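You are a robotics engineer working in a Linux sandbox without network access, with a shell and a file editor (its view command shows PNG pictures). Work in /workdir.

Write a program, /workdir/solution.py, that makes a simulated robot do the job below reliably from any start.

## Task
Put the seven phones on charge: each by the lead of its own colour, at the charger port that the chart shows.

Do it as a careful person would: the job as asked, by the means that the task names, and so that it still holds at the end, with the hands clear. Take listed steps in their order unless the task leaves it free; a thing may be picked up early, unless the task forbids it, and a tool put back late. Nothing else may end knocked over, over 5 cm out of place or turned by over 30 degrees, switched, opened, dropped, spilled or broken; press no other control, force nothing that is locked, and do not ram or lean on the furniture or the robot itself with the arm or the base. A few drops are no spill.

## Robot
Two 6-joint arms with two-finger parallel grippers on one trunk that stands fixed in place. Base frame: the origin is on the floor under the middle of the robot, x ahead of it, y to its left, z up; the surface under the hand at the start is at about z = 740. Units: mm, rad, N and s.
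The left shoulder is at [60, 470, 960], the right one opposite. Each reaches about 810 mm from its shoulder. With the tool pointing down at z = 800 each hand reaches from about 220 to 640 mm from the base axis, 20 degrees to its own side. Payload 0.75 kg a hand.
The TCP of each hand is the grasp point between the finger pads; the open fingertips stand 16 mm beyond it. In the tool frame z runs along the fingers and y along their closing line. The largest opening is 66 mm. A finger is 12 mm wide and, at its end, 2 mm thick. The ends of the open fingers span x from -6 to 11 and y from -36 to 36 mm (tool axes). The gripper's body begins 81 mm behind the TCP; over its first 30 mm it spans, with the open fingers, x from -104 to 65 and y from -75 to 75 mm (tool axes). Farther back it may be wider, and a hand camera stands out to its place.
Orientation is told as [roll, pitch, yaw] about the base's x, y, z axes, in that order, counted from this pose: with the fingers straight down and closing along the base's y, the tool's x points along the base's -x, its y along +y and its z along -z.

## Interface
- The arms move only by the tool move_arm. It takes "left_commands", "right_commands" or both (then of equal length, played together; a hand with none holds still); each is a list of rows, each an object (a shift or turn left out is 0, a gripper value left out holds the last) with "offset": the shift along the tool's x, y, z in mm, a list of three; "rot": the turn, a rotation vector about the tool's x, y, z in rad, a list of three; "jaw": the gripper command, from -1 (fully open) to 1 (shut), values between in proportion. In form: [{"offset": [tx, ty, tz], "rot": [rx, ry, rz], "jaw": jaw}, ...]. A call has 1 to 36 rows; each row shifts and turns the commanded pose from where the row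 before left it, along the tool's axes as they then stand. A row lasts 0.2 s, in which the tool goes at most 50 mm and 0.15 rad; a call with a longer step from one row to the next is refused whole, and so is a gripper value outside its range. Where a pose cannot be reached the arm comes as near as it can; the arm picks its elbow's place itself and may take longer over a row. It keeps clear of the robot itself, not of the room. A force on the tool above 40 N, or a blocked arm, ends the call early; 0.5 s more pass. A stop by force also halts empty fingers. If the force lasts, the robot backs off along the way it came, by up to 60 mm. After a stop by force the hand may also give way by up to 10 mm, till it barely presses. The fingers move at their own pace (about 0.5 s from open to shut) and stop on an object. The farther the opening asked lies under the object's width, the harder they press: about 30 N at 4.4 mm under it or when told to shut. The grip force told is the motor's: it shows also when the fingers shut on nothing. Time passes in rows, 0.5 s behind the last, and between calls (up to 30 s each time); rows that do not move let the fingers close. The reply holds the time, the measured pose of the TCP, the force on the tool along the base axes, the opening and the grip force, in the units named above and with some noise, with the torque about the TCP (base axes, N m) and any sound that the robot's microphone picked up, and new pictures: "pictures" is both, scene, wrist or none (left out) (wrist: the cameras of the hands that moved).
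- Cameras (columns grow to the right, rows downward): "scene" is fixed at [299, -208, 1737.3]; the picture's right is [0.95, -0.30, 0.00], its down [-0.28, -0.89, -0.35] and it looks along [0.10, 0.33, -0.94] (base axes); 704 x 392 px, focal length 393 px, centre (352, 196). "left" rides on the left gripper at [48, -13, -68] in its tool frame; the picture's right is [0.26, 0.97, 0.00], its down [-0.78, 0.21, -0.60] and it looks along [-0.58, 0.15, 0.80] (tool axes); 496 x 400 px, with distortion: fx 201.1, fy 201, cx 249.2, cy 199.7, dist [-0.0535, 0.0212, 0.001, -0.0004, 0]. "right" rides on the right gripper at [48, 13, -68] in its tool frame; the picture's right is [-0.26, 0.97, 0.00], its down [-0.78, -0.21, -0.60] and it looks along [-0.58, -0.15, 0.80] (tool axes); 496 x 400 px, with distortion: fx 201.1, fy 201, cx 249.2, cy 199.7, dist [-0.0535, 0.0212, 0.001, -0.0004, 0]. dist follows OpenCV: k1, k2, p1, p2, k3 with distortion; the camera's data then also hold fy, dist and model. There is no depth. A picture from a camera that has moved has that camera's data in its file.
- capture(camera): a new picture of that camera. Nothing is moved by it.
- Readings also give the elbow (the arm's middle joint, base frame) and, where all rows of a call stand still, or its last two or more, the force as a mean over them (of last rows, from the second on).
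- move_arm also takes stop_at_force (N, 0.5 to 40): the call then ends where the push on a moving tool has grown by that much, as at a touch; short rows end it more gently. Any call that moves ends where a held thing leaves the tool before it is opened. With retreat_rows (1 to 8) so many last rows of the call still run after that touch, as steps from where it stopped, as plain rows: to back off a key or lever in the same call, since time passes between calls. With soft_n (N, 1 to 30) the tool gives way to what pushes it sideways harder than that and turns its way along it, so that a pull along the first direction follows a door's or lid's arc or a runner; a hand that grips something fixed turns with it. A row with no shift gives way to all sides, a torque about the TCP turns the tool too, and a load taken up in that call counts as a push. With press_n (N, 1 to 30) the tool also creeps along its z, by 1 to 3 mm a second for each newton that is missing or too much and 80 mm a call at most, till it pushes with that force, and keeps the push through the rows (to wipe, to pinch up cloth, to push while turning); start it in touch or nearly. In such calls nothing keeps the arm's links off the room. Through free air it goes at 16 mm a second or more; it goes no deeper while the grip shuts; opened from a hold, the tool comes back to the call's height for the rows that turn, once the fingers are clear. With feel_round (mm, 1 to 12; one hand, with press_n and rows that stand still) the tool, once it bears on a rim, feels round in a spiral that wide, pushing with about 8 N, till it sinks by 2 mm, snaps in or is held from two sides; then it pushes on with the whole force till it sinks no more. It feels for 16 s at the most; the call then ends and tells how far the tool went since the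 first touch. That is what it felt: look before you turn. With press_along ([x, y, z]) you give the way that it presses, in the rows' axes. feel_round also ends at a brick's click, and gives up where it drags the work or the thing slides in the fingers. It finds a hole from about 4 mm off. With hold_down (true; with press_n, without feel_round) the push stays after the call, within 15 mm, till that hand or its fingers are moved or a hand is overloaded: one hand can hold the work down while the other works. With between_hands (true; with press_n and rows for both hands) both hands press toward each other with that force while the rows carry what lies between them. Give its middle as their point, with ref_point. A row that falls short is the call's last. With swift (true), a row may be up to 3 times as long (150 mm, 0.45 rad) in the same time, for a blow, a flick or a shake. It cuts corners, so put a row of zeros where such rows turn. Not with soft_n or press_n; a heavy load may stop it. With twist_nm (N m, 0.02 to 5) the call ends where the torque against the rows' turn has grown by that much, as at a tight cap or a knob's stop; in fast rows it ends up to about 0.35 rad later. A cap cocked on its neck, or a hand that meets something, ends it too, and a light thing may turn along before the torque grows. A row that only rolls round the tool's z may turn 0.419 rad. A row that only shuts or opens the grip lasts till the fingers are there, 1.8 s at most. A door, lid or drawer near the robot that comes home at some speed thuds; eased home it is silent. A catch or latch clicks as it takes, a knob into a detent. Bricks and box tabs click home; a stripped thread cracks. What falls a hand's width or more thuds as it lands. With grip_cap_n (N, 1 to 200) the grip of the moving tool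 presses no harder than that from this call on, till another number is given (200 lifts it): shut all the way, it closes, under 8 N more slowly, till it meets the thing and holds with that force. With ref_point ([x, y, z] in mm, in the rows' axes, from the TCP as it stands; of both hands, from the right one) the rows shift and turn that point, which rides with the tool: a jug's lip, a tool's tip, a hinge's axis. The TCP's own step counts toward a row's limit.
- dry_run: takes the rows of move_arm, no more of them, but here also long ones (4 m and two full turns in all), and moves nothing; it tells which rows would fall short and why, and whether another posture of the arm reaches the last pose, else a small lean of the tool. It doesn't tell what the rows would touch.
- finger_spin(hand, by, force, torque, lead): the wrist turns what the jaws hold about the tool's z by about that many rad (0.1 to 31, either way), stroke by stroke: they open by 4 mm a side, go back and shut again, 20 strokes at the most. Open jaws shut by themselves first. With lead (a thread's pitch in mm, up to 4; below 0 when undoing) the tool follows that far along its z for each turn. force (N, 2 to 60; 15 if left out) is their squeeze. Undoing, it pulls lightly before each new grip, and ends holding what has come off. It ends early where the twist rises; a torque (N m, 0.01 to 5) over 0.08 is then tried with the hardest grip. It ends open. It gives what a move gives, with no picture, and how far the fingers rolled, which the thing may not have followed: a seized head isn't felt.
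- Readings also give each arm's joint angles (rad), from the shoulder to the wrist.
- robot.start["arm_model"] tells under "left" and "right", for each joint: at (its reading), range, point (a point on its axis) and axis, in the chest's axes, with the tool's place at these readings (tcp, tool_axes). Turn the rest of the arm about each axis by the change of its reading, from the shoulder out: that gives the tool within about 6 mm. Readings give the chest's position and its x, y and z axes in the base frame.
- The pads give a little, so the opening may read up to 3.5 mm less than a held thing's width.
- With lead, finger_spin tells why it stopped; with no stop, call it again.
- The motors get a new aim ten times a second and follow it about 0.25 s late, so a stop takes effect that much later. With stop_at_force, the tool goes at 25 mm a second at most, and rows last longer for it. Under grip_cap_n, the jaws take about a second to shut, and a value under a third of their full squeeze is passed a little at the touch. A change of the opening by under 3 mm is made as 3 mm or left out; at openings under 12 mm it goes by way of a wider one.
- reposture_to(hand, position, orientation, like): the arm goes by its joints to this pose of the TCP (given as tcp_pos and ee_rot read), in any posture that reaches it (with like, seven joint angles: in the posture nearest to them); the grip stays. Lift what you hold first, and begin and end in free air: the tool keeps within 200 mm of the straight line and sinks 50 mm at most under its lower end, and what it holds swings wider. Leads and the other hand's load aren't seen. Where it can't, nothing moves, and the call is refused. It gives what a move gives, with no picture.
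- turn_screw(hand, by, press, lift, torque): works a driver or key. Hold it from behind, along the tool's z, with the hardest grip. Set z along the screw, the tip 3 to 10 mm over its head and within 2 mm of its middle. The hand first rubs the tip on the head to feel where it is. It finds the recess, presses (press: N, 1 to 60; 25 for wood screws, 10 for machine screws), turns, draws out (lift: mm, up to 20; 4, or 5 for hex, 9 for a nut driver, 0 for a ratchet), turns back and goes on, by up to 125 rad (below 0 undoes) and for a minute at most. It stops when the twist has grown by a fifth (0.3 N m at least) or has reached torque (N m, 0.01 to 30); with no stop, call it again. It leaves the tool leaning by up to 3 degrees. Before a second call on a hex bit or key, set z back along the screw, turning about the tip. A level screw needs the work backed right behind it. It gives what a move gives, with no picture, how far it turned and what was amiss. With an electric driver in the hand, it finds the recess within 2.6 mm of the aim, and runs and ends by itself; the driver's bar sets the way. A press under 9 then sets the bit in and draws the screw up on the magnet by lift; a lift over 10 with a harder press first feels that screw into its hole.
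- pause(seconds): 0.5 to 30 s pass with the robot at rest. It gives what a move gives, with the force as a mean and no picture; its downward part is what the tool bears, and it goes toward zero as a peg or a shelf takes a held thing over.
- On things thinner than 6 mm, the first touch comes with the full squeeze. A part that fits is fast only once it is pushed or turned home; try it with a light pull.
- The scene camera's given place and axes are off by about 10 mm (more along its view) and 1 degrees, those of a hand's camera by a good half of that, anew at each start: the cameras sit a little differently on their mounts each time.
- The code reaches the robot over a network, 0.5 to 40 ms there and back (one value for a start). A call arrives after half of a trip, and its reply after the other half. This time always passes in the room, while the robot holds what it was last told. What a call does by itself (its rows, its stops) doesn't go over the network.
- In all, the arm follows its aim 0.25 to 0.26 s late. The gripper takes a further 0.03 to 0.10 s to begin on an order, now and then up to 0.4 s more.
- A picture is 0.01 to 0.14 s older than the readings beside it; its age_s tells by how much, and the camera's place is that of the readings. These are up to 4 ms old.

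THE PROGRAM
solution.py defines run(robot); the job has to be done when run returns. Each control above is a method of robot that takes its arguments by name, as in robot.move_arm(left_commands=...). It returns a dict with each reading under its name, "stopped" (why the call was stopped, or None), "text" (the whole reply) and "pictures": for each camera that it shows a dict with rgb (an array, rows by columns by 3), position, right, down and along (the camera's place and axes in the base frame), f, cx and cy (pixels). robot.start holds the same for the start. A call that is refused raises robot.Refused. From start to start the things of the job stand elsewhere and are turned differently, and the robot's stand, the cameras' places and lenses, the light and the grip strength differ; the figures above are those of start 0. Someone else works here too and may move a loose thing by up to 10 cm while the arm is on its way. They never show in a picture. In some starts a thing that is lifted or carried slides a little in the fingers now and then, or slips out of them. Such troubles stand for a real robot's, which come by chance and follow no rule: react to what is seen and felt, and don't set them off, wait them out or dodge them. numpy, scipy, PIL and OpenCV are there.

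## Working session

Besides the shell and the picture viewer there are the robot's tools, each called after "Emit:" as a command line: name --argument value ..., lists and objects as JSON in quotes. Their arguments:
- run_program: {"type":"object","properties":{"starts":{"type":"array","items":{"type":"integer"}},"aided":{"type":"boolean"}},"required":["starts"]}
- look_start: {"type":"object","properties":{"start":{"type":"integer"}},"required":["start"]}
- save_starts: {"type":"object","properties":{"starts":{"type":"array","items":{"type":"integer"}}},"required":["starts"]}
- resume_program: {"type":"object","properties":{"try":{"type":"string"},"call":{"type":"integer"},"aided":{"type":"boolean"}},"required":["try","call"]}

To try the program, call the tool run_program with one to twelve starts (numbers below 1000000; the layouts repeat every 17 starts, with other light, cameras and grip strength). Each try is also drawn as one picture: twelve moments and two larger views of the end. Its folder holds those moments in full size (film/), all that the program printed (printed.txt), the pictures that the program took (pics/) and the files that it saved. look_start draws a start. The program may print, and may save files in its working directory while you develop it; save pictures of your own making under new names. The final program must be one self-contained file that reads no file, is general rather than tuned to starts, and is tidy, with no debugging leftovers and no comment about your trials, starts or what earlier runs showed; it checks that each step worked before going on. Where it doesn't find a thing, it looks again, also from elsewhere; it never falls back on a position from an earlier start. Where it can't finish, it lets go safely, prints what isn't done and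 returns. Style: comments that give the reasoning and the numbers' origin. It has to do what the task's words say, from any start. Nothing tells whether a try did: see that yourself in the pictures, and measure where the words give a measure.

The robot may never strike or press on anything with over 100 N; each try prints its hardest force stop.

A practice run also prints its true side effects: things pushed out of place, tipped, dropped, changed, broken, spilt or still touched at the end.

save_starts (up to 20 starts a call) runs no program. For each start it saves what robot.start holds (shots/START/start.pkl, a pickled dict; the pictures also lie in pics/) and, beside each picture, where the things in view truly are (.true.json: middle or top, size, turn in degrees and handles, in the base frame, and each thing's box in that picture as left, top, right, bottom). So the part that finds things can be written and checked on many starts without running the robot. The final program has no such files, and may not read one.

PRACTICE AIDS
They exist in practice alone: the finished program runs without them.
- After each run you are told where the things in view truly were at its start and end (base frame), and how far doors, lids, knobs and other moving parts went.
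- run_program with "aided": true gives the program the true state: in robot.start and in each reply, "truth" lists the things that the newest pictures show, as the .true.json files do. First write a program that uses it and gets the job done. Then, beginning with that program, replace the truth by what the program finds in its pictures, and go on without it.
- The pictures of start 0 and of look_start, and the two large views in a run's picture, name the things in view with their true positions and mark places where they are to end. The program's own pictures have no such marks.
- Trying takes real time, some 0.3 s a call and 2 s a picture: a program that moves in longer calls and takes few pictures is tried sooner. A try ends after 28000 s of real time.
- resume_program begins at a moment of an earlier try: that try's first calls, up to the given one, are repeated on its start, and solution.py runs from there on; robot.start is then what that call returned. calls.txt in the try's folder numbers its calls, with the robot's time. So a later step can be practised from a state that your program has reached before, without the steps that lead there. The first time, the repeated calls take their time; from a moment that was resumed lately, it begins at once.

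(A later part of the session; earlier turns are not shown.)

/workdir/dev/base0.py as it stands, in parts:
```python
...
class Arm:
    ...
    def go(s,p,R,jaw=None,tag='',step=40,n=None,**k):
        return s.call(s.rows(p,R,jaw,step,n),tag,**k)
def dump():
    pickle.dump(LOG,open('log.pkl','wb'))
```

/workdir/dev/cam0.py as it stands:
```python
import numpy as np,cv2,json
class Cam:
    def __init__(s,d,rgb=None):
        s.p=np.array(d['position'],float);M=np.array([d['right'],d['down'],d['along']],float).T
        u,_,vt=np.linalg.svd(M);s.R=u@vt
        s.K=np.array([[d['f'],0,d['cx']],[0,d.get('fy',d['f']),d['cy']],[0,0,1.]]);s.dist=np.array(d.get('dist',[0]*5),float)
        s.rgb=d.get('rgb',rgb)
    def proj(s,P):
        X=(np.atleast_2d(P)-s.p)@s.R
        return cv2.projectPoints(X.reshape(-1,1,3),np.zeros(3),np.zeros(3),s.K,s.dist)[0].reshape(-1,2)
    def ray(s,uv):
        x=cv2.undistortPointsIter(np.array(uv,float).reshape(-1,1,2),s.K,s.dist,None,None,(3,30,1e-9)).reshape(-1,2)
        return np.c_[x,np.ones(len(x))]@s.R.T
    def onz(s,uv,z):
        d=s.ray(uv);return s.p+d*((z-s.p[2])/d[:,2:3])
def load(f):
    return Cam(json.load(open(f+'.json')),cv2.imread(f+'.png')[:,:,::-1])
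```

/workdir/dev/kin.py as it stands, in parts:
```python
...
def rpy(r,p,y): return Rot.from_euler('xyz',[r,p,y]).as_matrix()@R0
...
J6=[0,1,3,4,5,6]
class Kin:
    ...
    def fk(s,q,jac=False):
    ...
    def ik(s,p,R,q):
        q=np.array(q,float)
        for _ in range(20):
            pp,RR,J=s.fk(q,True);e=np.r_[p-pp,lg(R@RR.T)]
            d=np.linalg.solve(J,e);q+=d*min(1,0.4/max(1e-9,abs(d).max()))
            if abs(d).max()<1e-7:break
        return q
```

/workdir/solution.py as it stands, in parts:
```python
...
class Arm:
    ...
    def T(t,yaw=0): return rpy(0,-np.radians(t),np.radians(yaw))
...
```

View /workdir/v/a.png

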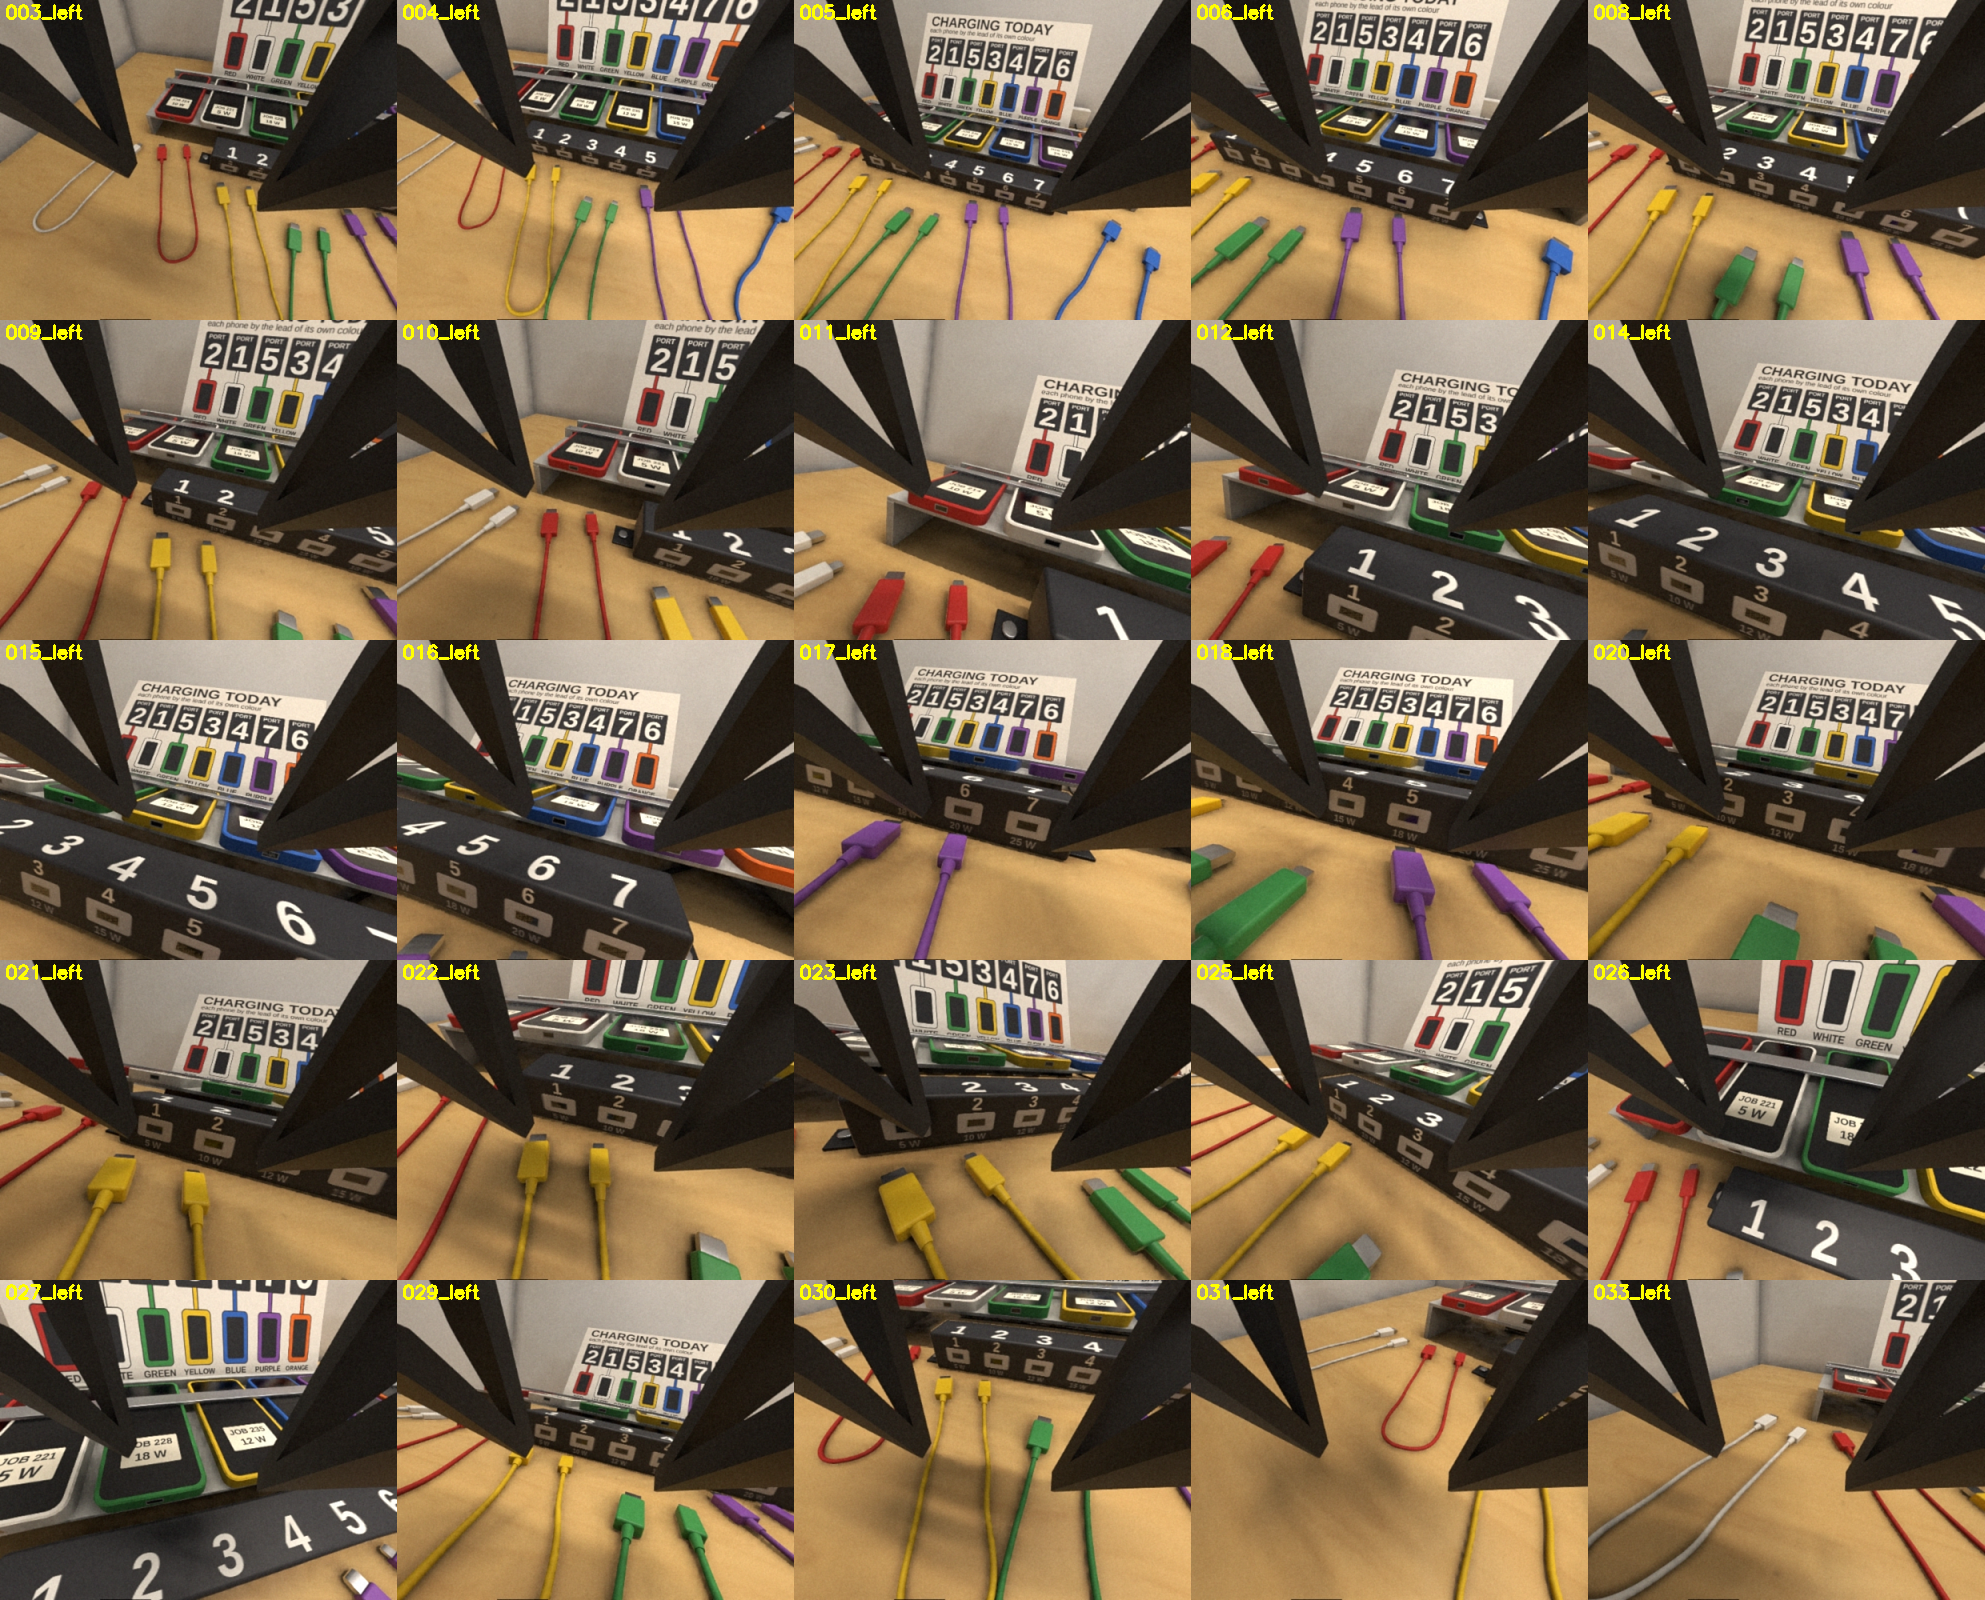

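```bash
cd /workdir; cat > dev/sfm.py <<'EOF'
import sys;sys.path.insert(0,'dev')
from cam0 import *;from kin import *
import glob,pickle,itertools
from scipy.optimize import least_squares
from scipy.sparse import lil_matrix
np.set_printoptions(suppress=True,linewidth=200)
fs=[f[:-4] for f in sorted(glob.glob('runs/004_start3/pics/*.png')) if 'scene' not in f]
C=[load(f) for f in fs]
mask={}
for side in ['left','right']:
    g=np.array([c.rgb.max(2) for f,c in zip(fs,C) if side in f]);m=(np.percentile(g,85,axis=0)<85).astype(np.uint8)
    mask[side]=1-cv2.dilate(cv2.morphologyEx(m,cv2.MORPH_OPEN,np.ones((3,3))),np.ones((15,15)))
sift=cv2.SIFT_create(contrastThreshold=0.015,enable_precise_upscale=True)
F=[]
for f,c in zip(fs,C):
    g=cv2.cvtColor(c.rgb,cv2.COLOR_RGB2GRAY)
    k,d=sift.detectAndCompute(g,mask['left' if 'left' in f else 'right'])
    F.append((np.array([a.pt for a in k]),d))
def tri(cs,uvs):
    A=np.zeros((3,3));b=np.zeros(3)
    for c,uv in zip(cs,uvs):
        d=c.ray(uv)[0];d/=np.linalg.norm(d);M=np.eye(3)-np.outer(d,d);A+=M;b+=M@c.p
    return np.linalg.solve(A+1e-9*np.eye(3),b)
par={}
def find(a):
    while par.setdefault(a,a)!=a:a=par[a]
    return a
bf=cv2.BFMatcher()
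for i,j in itertools.combinations(range(len(C)),2):
    if np.linalg.norm(C[i].p-C[j].p)>220: continue
    m=[a for a,b in bf.knnMatch(F[i][1],F[j][1],k=2) if a.distance<0.7*b.distance]
    if len(m)<12: continue
    a=np.array([x.queryIdx for x in m]);b=np.array([x.trainIdx for x in m])
    xa=C[i].ray(F[i][0][a])@C[i].R;xb=C[j].ray(F[j][0][b])@C[j].R
    E,inl=cv2.findEssentialMat(xa[:,:2],xb[:,:2],np.eye(3),cv2.RANSAC,0.999,1/200)
    if inl is None or inl.sum()<12: continue
    for x,y in zip(a[inl[:,0]>0],b[inl[:,0]>0]):
        P=tri([C[i],C[j]],[F[i][0][x],F[j][0][y]])
        if 200<P[0]<1000 and 700<P[2]<1100 and np.linalg.norm(C[i].proj(P)-F[i][0][x])<15: par[find((i,x))]=find((j,y))
tr={}
for a in list(par): tr.setdefault(find(a),[]).append(a)
tr=[t for t in tr.values() if len(t)>=3 and len(set(a[0] for a in t))==len(t)]
P=np.array([tri([C[i] for i,_ in t],[F[i][0][k] for i,k in t]) for t in tr])
ci=np.array([i for t in tr for i,_ in t]);pi=np.array([n for n,t in enumerate(tr) for _ in t]);xo=np.array([(C[i].ray(F[i][0][k])@C[i].R)[0,:2] for t in tr for i,k in t])
print(len(tr),len(ci),np.bincount(ci))
n=len(C);R=np.array([c.R for c in C]);p=np.array([c.p for c in C]);R0_=R.copy();p0=p.copy()
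from scipy.sparse import coo_matrix,diags
from scipy.sparse.linalg import spsolve
for it in range(40):
    D=P[pi]-p[ci];X=np.einsum('nij,ni->nj',R[ci],D);r=(X[:,:2]/X[:,2:]-xo)*201
    Jx=np.zeros((len(X),2,3));Jx[:,0,0]=Jx[:,1,1]=1/X[:,2];Jx[:,:,2]=-X[:,:2]/X[:,2:]**2;Jx*=201
    JP=np.einsum('nak,njk->naj',Jx,R[ci]);Jw=np.cross(JP,D[:,None,:])
    e=np.linalg.norm(r,axis=1);sc=max(0.5,10*0.8**it);w=1/np.sqrt(1+(e/sc)**2)/0.4
    rows=np.repeat(np.arange(2*len(X)),9);cols=np.concatenate([6*ci[:,None]+np.arange(6),6*n+3*pi[:,None]+np.arange(3)],1);cols=np.repeat(cols,2,0).ravel()
    J=coo_matrix(((np.concatenate([-JP,Jw,JP],2)*w[:,None,None]).ravel(),(rows,cols)),shape=(2*len(X),6*n+3*len(P))).tocsr()
    pw=np.r_[np.tile([1/5.]*3+[1/.05]*3,n),np.full(3*len(P),1e-3)]**2
    pr=np.r_[np.c_[p-p0,[lg(a@b.T) for a,b in zip(R,R0_)]].ravel(),np.zeros(3*len(P))]
    d=-spsolve((J.T@J+diags(pw)).tocsc(),J.T@(r*w[:,None]).ravel()+pw*pr)
    dc=d[:6*n].reshape(n,6);p+=dc[:,:3];R=np.array([rv(a)@b for a,b in zip(dc[:,3:],R)]);P+=d[6*n:].reshape(-1,3)
print(np.median(e))
for i in range(n): print(fs[i][-9:],(ci==i).sum(),p0[i].round(0),(p[i]-p0[i]).round(1),np.degrees(lg(R[i]@R0_[i].T)).round(2))
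pickle.dump((fs,p,R,P),open('dev/sfm.pkl','wb'))
EOF
python3 dev/sfm.py
```

```text
844 4904 [ 17  92  58  77 285 215 166 106  71  87 181 264 282 240 193 217 225 202  40  31  81  23  18 206  33   2  17   8  33 216 249  74  36 110 175 183 153  91  15 103   5  24]
0.2015419660943263
/000_left 17 [ 373.  357. 1128.] [ 0.5 -0.6 -1.1] [-0.47  0.71  1.05]
000_right 92 [ 298.  -52. 1058.] [-1.7 -2.3  0.9] [ 0.83  0.5  -1.18]
/003_left 58 [352. 291. 988.] [-1.8 -2.1 -3.1] [-0.15  0.55  1.62]
/004_left 77 [354. 139. 985.] [-1.  -4.  -4.6] [0.05 0.83 1.62]
/005_left 285 [331.  39. 946.] [ 2.8 -1.6 -4.1] [-0.29  0.99  1.48]
/006_left 215 [382.  40. 898.] [ 3.  -1.1 -4.1] [-0.26  0.76  1.5 ]
/008_left 166 [384. 139. 892.] [ 2.8 -2.4 -3.1] [-0.32  0.65  1.66]
/009_left 106 [384. 237. 893.] [ 1.8 -1.7 -1.3] [-0.3   0.62  1.66]
/010_left 71 [404. 338. 896.] [ 2.4  0.1 -0.5] [-0.35  0.41  1.44]
/011_left 87 [444. 338. 857.] [3.1 0.6 3.7] [-0.67  0.59  1.49]
/012_left 181 [437. 261. 856.] [3.2 0.4 2.4] [-0.59  0.53  1.25]
/014_left 264 [440. 175. 852.] [ 3.5 -0.4  1.6] [-0.58  0.63  1.37]
/015_left 282 [442.  94. 853.] [4.3 0.2 0. ] [-0.57  0.61  1.29]
/016_left 240 [440.  14. 850.] [ 4.1  0.5 -0.7] [-0.54  0.78  1.16]
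/017_left 193 [394.  11. 804.] [ 5.3  0.3 -0.9] [-0.54  0.69  1.37]
/018_left 217 [394.  91. 801.] [ 4.6 -0.8  1.4] [-0.54  0.82  1.63]
/020_left 225 [391. 168. 805.] [4.1 0.1 0.8] [-0.52  0.57  1.6 ]
/021_left 202 [390. 227. 807.] [3.3 0.2 1.4] [-0.5   0.6   1.64]
/022_left 40 [410. 228. 849.] [ 0.3 -0.4 -3.3] [-0.26  0.45  1.6 ]
/023_left 31 [404. 270. 828.] [ 1.  -6.6 -1.2] [-0.11  0.58  1.58]
/025_left 81 [412. 145. 842.] [ 1.6  4.3 -2. ] [-0.53  0.39  1.5 ]
/026_left 23 [513. 259. 916.] [-5.1 12.7 -6.5] [-1.28 -0.18 -1.56]
/027_left 18 [505. 219. 903.] [-7.9 -2.   7.5] [0.39 2.38 1.46]
/029_left 206 [326. 188. 814.] [ 2.9 -0.1  1.6] [-0.4   0.73  1.56]
/030_left 33 [332. 189. 859.] [ -9.4  11.4 -12.1] [-1.62 -2.36 -1.72]
/031_left 2 [296. 265. 867.] [-0.  -3.8 -0.9] [-1.49  1.5  -7.55]
/033_left 17 [336. 435. 850.] [0.2 1.4 2. ] [-0.32  0.47  1.61]
/034_left 8 [ 202.  438. 1064.] [ 0.2 -1.3  0.1] [-0.63  0.52  1.35]
035_right 33 [ 351. -141.  990.] [-2.3 -1.9  0.5] [ 0.91  0.66 -1.17]
037_right 216 [329.  12. 969.] [-2.1 -2.3  2.4] [ 1.46  0.45 -0.94]
038_right 249 [372.  16. 893.] [-2.3 -0.9  3.2] [ 1.67  0.34 -0.86]
039_right 74 [383. -84. 892.] [-1.9 -1.   0.4] [ 1.41  0.18 -0.93]
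040_right 36 [ 440. -135.  856.] [-1.8  0.3  1.8] [ 1.9   0.37 -0.81]
041_right 110 [439. -55. 854.] [-1.9 -0.6  2.5] [ 1.83  0.12 -0.63]
043_right 175 [431.  24. 844.] [-3.  -0.8  4.9] [ 1.94  0.25 -0.52]
044_right 183 [392.  25. 807.] [-2.2  0.   4.4] [ 1.87  0.15 -0.65]
045_right 153 [390. -20. 804.] [-1.8  0.8  3.6] [ 1.9   0.17 -0.7 ]
046_right 91 [398. -58. 821.] [-1.7  3.5  0.7] [ 1.25  0.49 -0.9 ]
047_right 15 [ 470. -158.  921.] [-1.8  2.4  0.2] [ 0.65  0.77 -1.45]
049_right 103 [319. -35. 820.] [-2.2  0.5  3.7] [ 1.95  0.25 -0.62]
050_right 5 [333. -89. 858.] [-1.7 -0.1 -2.6] [ 1.45 -0.01 -1.39]
051_right 24 [ 262. -191.  845.] [-1.  -0.7  0.2] [ 1.49  0.32 -0.83]
```

```bash
cd /workdir; cat > dev/ortho.py <<'EOF'
import sys;sys.path.insert(0,'dev')
from cam0 import *;from kin import *
import pickle
fs,p,R,P=pickle.load(open('dev/sfm.pkl','rb'))
np.set_printoptions(suppress=True,linewidth=200)
im=np.full((1000,1800,3),255,np.uint8)
for x,y,z in P:
    cv2.circle(im,(int((x-400)*3),int((1030-z)*3)),1,(0,0,0),-1)
    cv2.circle(im,(int(1400+(400-y)*0.6),int((900-x)*2)),1,(255,0,0),-1)
for x in range(400,900,20): cv2.line(im,((x-400)*3,960),((x-400)*3,1000),(0,0,255));cv2.putText(im,str(x),((x-400)*3,990),0,0.5,(0,0,255))
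for z in range(720,1030,20): cv2.putText(im,'-'+str(z),(0,(1030-z)*3+5),0,0.5,(0,0,255))
cv2.imwrite('v/a.png',im)
def plane(m,ax):
    Q=P[m];o=[i for i in range(3) if i!=ax];A=np.c_[np.ones(len(Q)),Q[:,o]-Q[:,o].mean(0)];w=np.ones(len(Q))
    for _ in range(20):
        c=np.linalg.lstsq(A*w[:,None],Q[:,ax]*w,rcond=None)[0];w=1/np.sqrt(1+((A@c-Q[:,ax])/0.5)**2)
    print(len(Q),Q.mean(0),c,np.median(abs(A@c-Q[:,ax])))
plane((P[:,0]>495)&(P[:,0]<515)&(P[:,2]<775)&(P[:,2]>745),0)
plane((P[:,0]>510)&(P[:,0]<545)&(P[:,2]>770),2)
plane((P[:,0]>575)&(P[:,0]<640)&(P[:,2]>780),2)
plane((P[:,0]>700)&(P[:,2]>830),0)
EOF
python3 dev/ortho.py
```

```text
49 [502.0913067   91.8488721  761.46533595] [501.52914671  -0.00263273  -0.0251697 ] 0.6838215014051912
24 [520.18014526 131.41887866 786.03257222] [786.13282383  -0.02098009   0.00922699] 0.5060798724849747
25 [600.82941297  65.66294139 803.11207436] [803.41036831  -0.06281042   0.01002398] 0.4344706993491627
504 [797.48094496 106.10929299 943.0913148 ] [804.81692387  -0.01179876   0.57524878] 0.7902563091948309
```

View /workdir/v/a.png

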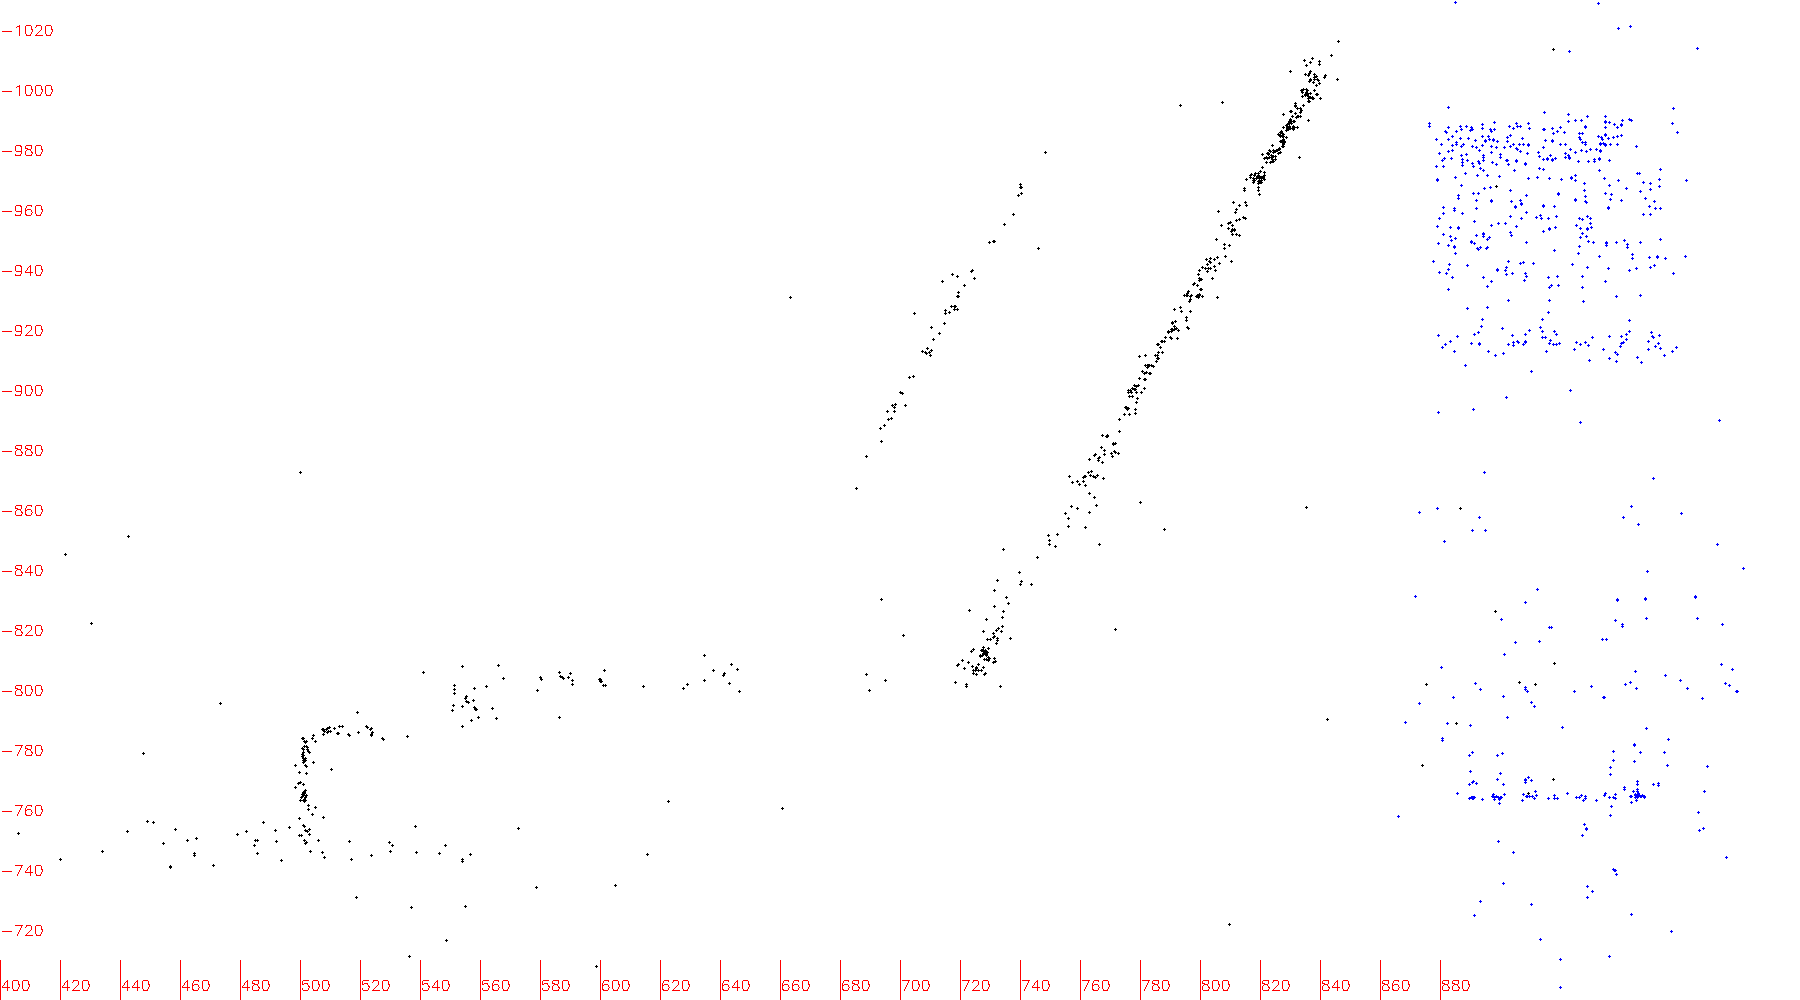

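```bash
cd /workdir; cat > dev/ortho2.py <<'EOF'
import sys;sys.path.insert(0,'dev')
from cam0 import *;from kin import *
import pickle,warnings;warnings.simplefilter('ignore')
fs,p,R,P=pickle.load(open('dev/sfm.pkl','rb'))
C=[load(f) for f in fs]
mask={}
for side in ['left','right']:
    g=np.array([c.rgb.max(2) for f,c in zip(fs,C) if side in f]);m=(np.percentile(g,85,axis=0)<85).astype(np.uint8)
    mask[side]=1-cv2.dilate(cv2.morphologyEx(m,cv2.MORPH_OPEN,np.ones((3,3))),np.ones((9,9)))
good=[i for i,f in enumerate(fs) if not any(k in f for k in ['000','026','027','030','031','034','050'])]
for i in good: C[i].p=p[i];C[i].R=R[i]
def ortho(o,u,v,w,h,s,gain=1):
    U,V=np.meshgrid(np.arange(0,w,1/s),np.arange(0,h,1/s));Q=np.array(o)+U[...,None]*u+V[...,None]*v;n=np.cross(u,v)
    acc=0;ws=1e-30
    for i in good:
        c=C[i];X=(Q-c.p)@c.R;x=X[...,:2]/X[...,2:];r2=(x**2).sum(-1,keepdims=True);xd=x*(1-0.0535*r2+0.0212*r2**2)+np.stack([2*.001*x[...,0]*x[...,1]-.0004*(r2[...,0]+2*x[...,0]**2),.001*(r2[...,0]+2*x[...,1]**2)-.0008*x[...,0]*x[...,1]],-1)
        uv=(xd*[201.1,201]+[249.2,199.7]).astype(np.float32)
        im=cv2.remap(c.rgb.astype(np.float32),uv[...,0],uv[...,1],cv2.INTER_CUBIC);m=cv2.remap(mask['left' if 'left' in fs[i] else 'right'],uv[...,0],uv[...,1],cv2.INTER_NEAREST)
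        d=np.linalg.norm(Q-c.p,axis=-1);wt=m*(X[...,2]>20)*(r2[...,0]<2.5)*(abs((Q-c.p)@n)/d**3*1e4)**3
        acc=acc+im*wt[...,None];ws=ws+wt
    im=np.clip(acc/ws[...,None]*gain,0,255).astype(np.uint8)[:,:,::-1].copy()
    for a in range(0,int(w),10): cv2.line(im,(int(a*s),0),(int(a*s),8 if a%50 else 16),(0,255,255))
    for a in range(0,int(h),10): cv2.line(im,(0,int(a*s)),(8,int(a*s)),(0,255,255))
    return im
Y=np.array([0,-1.,-0.009]);Z=np.array([0.02,0,-1.]);X=np.array([-1,0,0.02])
a=ortho([501,300,795],Y,Z,380,60,5,2);b=ortho([550,300,787.3],Y,X,380,55,5)
c=ortho([553,420,817],Y,Z,633.3,35,3,1.5);d=ortho([720,420,804.2],Y,X,633.3,180,3)
cv2.imwrite('v/a.png',np.vstack([a,b,c,d]));print(a.shape,b.shape,c.shape)
EOF
python3 dev/ortho2.py
```

```text
(300, 1900, 3) (275, 1900, 3) (105, 1900, 3)
```

View /workdir/v/a.png

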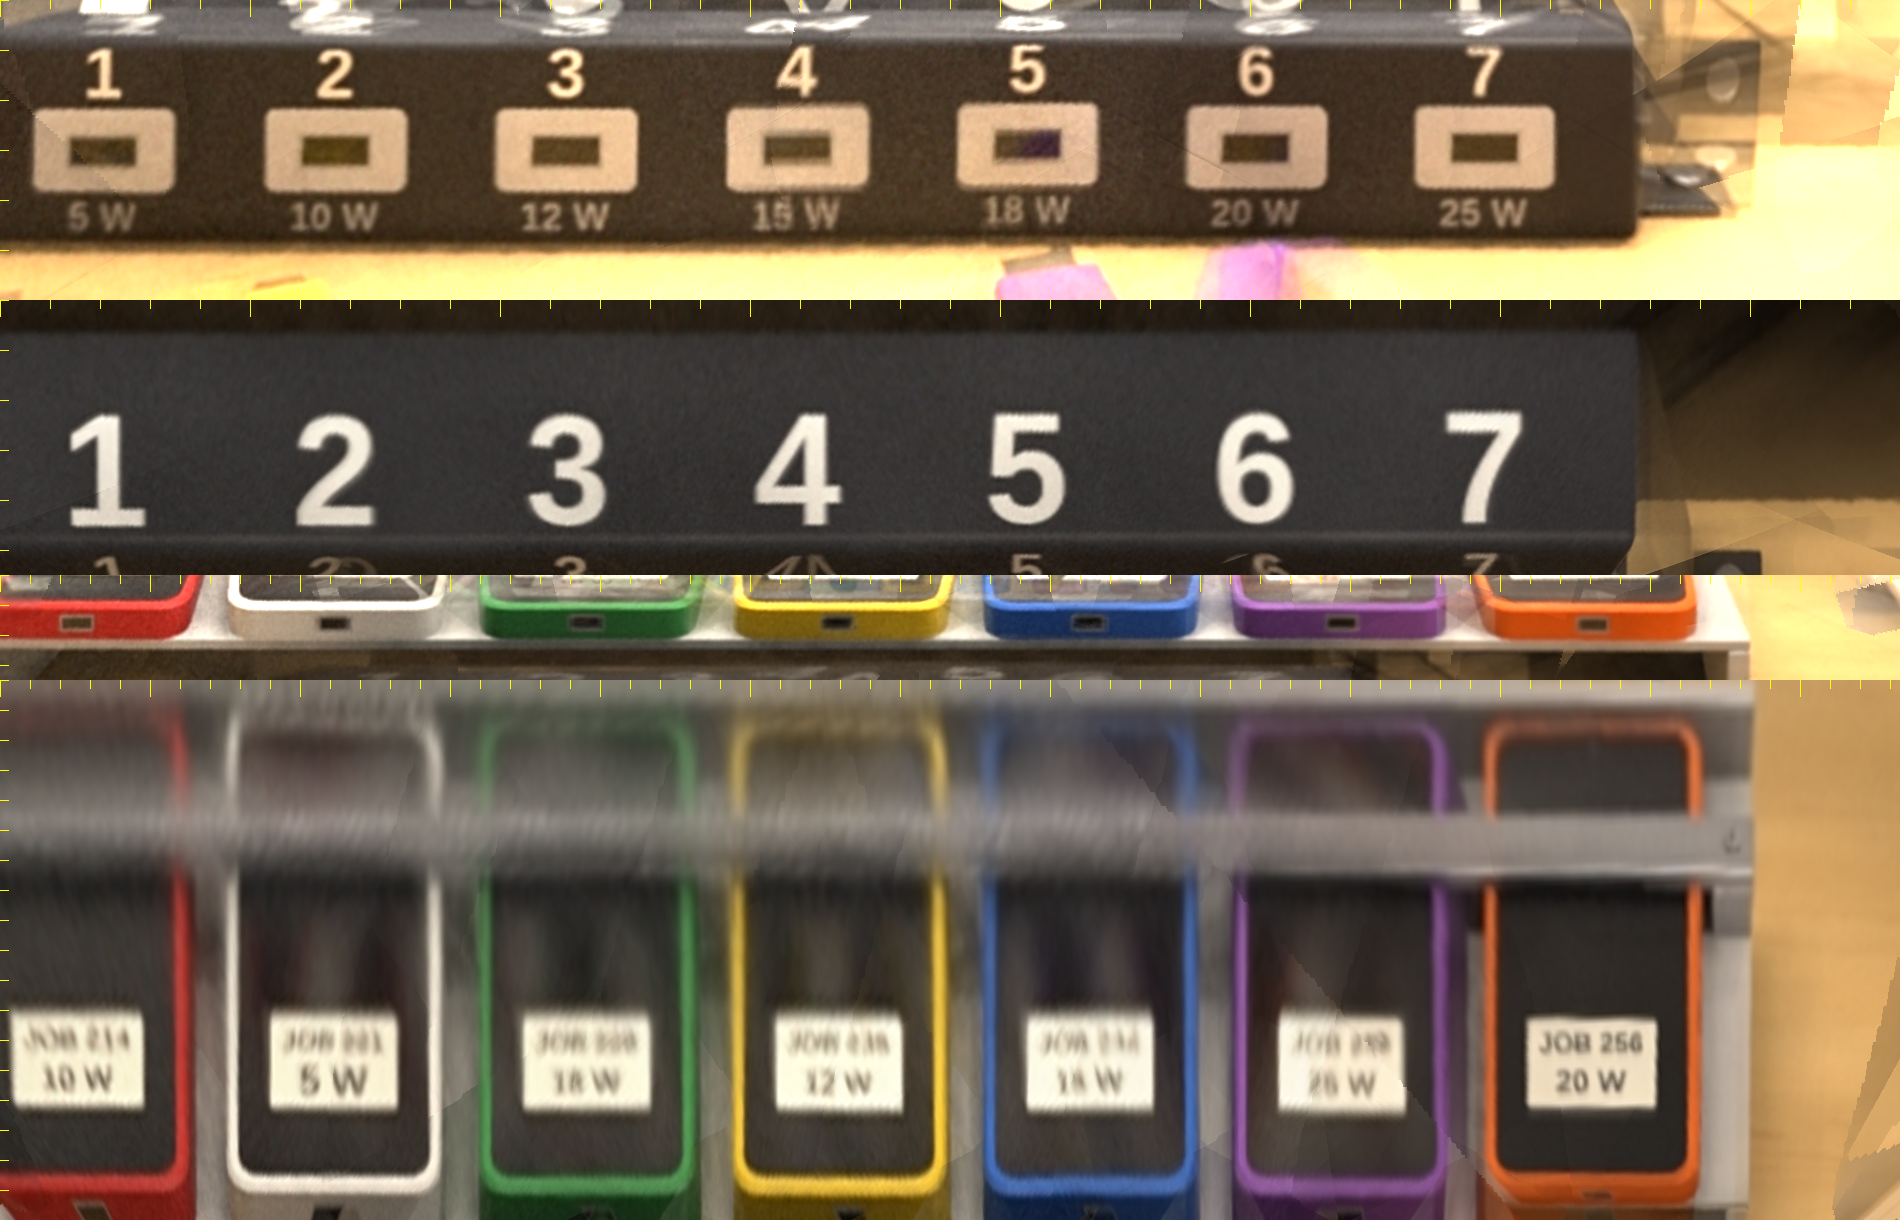

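```bash
cd /workdir; cat dev/base0.py > solution.py; tail -n +3 dev/kin.py >> solution.py; cat >> solution.py <<'EOF'
def run(robot):
    L=Arm(robot,'left');Rr=Arm(robot,'right')
    D=rpy(0,0,0)
    def T(t,yaw=0): return rpy(0,-np.radians(t),np.radians(yaw))
    Rr.go([250,-400,1000],D,tag='park')
    L.go([250,450,1000],D,tag='park',pictures='scene')
    for A,p in ((L,[400,560,820]),(Rr,[330,-200,830])):
        A.go(p,T(-25),tag='f',pictures='wrist')
        for j in (-0.4,0.1,0.5,0.62,1): A.go(p,T(-25),jaw=j,n=3,tag='f',pictures='wrist')
        A.go([250,p[1]*0.8,1000],D,jaw=0.5)
    K=Kin(robot.start,'left');rng=np.random.default_rng(0)
    for p,R in (([450,200,830],T(30)),([500,50,850],T(40))):
        L.go(p,R,tag='base');q0=K.ik(L.cp,L.cR,np.array(L.r['left_joint angles'])[J6])
        for j in range(6):
            for a in [10,20,30,40,50,60,50,40,30,20,10,0,-10,-20,-30,-20,-10,0]:
                q=q0.copy();q[j]+=a*1e-3*(1 if j!=1 else -1)*(1 if j!=2 else -1);L.go(*K.fk(q),tag='j%d'%j)
    dump()
EOF
```

```text
(no output)
```

Emit:
run_program --starts '[3]'

```text
start 3: the program ran to its end; ended at 194 s after 234 calls; force stops 0; side effects: none; picture: runs/005_start3/film.png
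truly, at the start (base frame, mm): red lead middle [431.0, 340.0, 742.0]; wide red plug middle [521.0, 403.0, 744.0], turned -67.0 degrees; narrow red plug middle [537.0, 359.0, 744.0], turned -67.0 degrees; white lead middle [415.0, 501.0, 742.0]; wide white plug middle [525.0, 498.0, 744.0], turned -104.0 degrees; narrow white plug middle [512.0, 454.0, 744.0], turned -104.0 degrees; green lead middle [332.0, 153.0, 742.0]; wide green plug middle [435.0, 172.0, 744.0], turned -94.0 degrees; narrow green plug middle [442.0, 132.0, 744.0], turned -95.0 degrees; yellow lead middle [374.0, 223.0, 742.0]; wide yellow plug middle [471.0, 279.0, 744.0], turned -67.0 degrees; narrow yellow plug middle [479.0, 236.0, 744.0], turned -73.0 degrees; blue lead middle [409.0, -72.0, 742.0]; wide blue plug middle [511.0, -113.0, 744.0], turned -124.0 degrees; narrow blue plug middle [484.0, -150.0, 744.0], turned -124.0 degrees; purple lead middle [381.0, 38.0, 742.0]
truly, at the end (base frame, mm): red lead middle [431.0, 340.0, 742.0]; wide red plug middle [521.0, 403.0, 744.0], turned -67.0 degrees; narrow red plug middle [537.0, 359.0, 744.0], turned -67.0 degrees; white lead middle [415.0, 501.0, 742.0]; wide white plug middle [525.0, 498.0, 744.0], turned -104.0 degrees; narrow white plug middle [512.0, 454.0, 744.0], turned -104.0 degrees; green lead middle [332.0, 153.0, 742.0]; wide green plug middle [435.0, 172.0, 744.0], turned -94.0 degrees; narrow green plug middle [442.0, 132.0, 744.0], turned -95.0 degrees; yellow lead middle [374.0, 223.0, 742.0]; wide yellow plug middle [471.0, 279.0, 744.0], turned -67.0 degrees; narrow yellow plug middle [479.0, 236.0, 744.0], turned -73.0 degrees; blue lead middle [409.0, -72.0, 742.0]; wide blue plug middle [511.0, -113.0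, 744.0], turned -124.0 degrees; narrow blue plug middle [484.0, -150.0, 744.0], turned -124.0 degrees; purple lead middle [381.0, 38.0, 742.0]
.0 None
j4 left t 178.2 cmd [500.8  44.1 850.8] err [ 0.4  2.1 -7.9] [1.21 0.49 0.61] F [-2.4, 3.1, -0.5] op 16.0 0.0 None
j4 left t 179.0 cmd [500.5  46.1 850.5] err [ 1.2  0.9 -7.3] [1.17 0.09 0.18] F [0.9, 0.7, 0.0] op 16.0 0.1 None
j4 left t 179.8 cmd [500.3  48.  850.2] err [ 1.1  0.5 -7.3] [0.96 0.11 0.12] F [1.4, -1.8, -1.1] op 16.0 0.0 None
j4 left t 180.5 cmd [500.  50. 850.] err [ 1.   0.1 -7.2] [0.84 0.18 0.13] F [2.4, -3.3, -1.3] op 16.0 0.2 None
j5 left t 181.3 cmd [500.  50. 850.] err [ 1.8  0.1 -6.8] [ 1.2  -0.11 -0.25] F [4.6, -4.3, -1.0] op 16.0 0.0 None
j5 left t 182.1 cmd [500.  50. 850.] err [ 1.1  0.5 -7. ] [ 1.17  0.07 -0.11] F [4.1, -6.1, -1.0] op 16.0 0.1 None
j5 left t 182.8 cmd [500.  50. 850.] err [ 0.9  0.5 -7.2] [ 1.19  0.19 -0.16] F [3.2, -5.9, -0.9] op 16.0 0.0 None
j5 left t 183.6 cmd [500.  50. 850.] err [ 1.5  0.7 -6.6] [ 1.08 -0.1   0.03] F [4.6, -7.0, -0.6] op 16.0 0.1 None
j5 left t 184.3 cmd [500.  50. 850.] err [ 1.1  0.7 -7. ] [1.13 0.07 0.02] F [1.3, -1.0, -1.4] op 16.0 0.1 None
j5 left t 185.1 cmd [500.  50. 850.] err [ 1.   0.7 -7. ] [ 1.5   0.07 -0.42] F [0.8, -1.6, -1.4] op 16.0 0.0 None
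j5 left t 185.8 cmd [500.  50. 850.] err [ 1.   0.7 -6.9] [1.09 0.13 0.1 ] F [1.1, -0.9, -0.4] op 16.0 0.1 None
j5 left t 186.6 cmd [500.  50. 850.] err [ 0.3  1.  -7.6] [1.07 0.31 0.32] F [-0.6, 0.1, -1.8] op 16.0 0.1 None
j5 left t 187.3 cmd [500.  50. 850.] err [ 1.2  1.4 -7. ] [0.88 0.13 0.62] F [1.3, -0.6, -1.6] op 16.0 0.1 None
j5 left t 188.1 cmd [500.  50. 850.] err [ 1.   0.7 -7. ] [0.73 0.13 0.5 ] F [3.1, -4.2, -1.1] op 16.0 0.0 None
j5 left t 189.0 cmd [500.  50. 850.] err [ 0.8  0.8 -7.8] [0.76 0.01 0.29] F [4.0, -3.9, -1.0] op 16.0 0.1 None
j5 left t 189.9 cmd [500.  50. 850.] err [ 0.3  1.2 -8.2] [0.92 0.18 0.26] F [5.1, -6.3, -1.2] op 16.0 0.1 None
j5 left t 190.7 cmd [500.  50. 850.] err [-0.   1.7 -8.7] [0.96 0.39 0.34] F [-2.1, 2.0, -0.6] op 16.0 0.1 None
j5 left t 191.4 cmd [500.  50. 850.] err [-0.1  2.3 -8.7] [0.95 0.37 0.78] F [-3.9, 4.6, -0.6] op 16.0 0.0 None
j5 left t 192.1 cmd [500.  50. 850.] err [-0.1  2.2 -8.5] [0.98 0.35 0.75] F [-3.7, 4.8, -0.6] op 16.0 0.1 None
j5 left t 192.9 cmd [500.  50. 850.] err [ 0.1  2.1 -8.3] [1.34 0.24 0.2 ] F [-1.7, 1.5, -0.9] op 16.0 0.0 None
j5 left t 193.6 cmd [500.  50. 850.] err [ 0.6  1.5 -7.8] [ 1.44  0.14 -0.06] F [1.2, -0.8, -1.1] op 16.0 0.1 None
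j5 left t 194.4 cmd [500.  50. 850.] err [-0.7  2.1 -8.5] [ 1.68  0.5  -0.21] F [-2.1, 3.4, -0.9] op 16.0 0.1 None
```

```bash
cd /workdir; python3 -c "
import sys;sys.path.insert(0,'dev')
from kin import *
import pickle
np.set_printoptions(suppress=True,linewidth=200,formatter={'float':lambda x:'%6.1f'%x})
st=pickle.load(open('shots/3/start.pkl','rb'));K=Kin(st,'left')
L=[l for l in pickle.load(open('runs/005_start3/log.pkl','rb')) if l['tag'][0] in 'jb']
E=[];TAU=[]
for n,l in enumerate(L):
    r=l['r'];q=np.array(r['left_joint angles'])[J6]
    qm=K.ik(np.array(r['left_tcp_pos']),rpy(*r['left_ee_rot']),q);qc=K.ik(l['cp'],l['cR'],q)
    if l['tag']=='base':q0=qc
    J=K.fk(q,True)[2];tau=J.T@np.r_[np.array(r['left_force'])/1000,r['left_ft_torque']]
    E.append(qm-qc);TAU.append(tau)
    if n<92:print('%5s'%l['tag'],'%4.0f'%((qc-q0)[int(l['tag'][1])]*1000 if n else 0),'e',((qm-qc)*1000),'tau',tau*10)
E=np.array(E);TAU=np.array(TAU)
np.set_printoptions(formatter={'float':lambda x:'%7.3f'%x})
for j in range(6):
    A=np.c_[E[:,j],np.ones(len(E))];c=np.linalg.lstsq(A,TAU[:,j],rcond=None)[0];print(j,c,np.std(A@c-TAU[:,j]),np.std(TAU[:,j]))
"
```

```text
Traceback (most recent call last):
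  File "<string>", line 7, in <module>
    L=[l for l in pickle.load(open('runs/005_start3/log.pkl','rb')) if l['tag'][0] in 'jb']
                                                                       ~~~~~~~~^^^
IndexError: string index out of range
```

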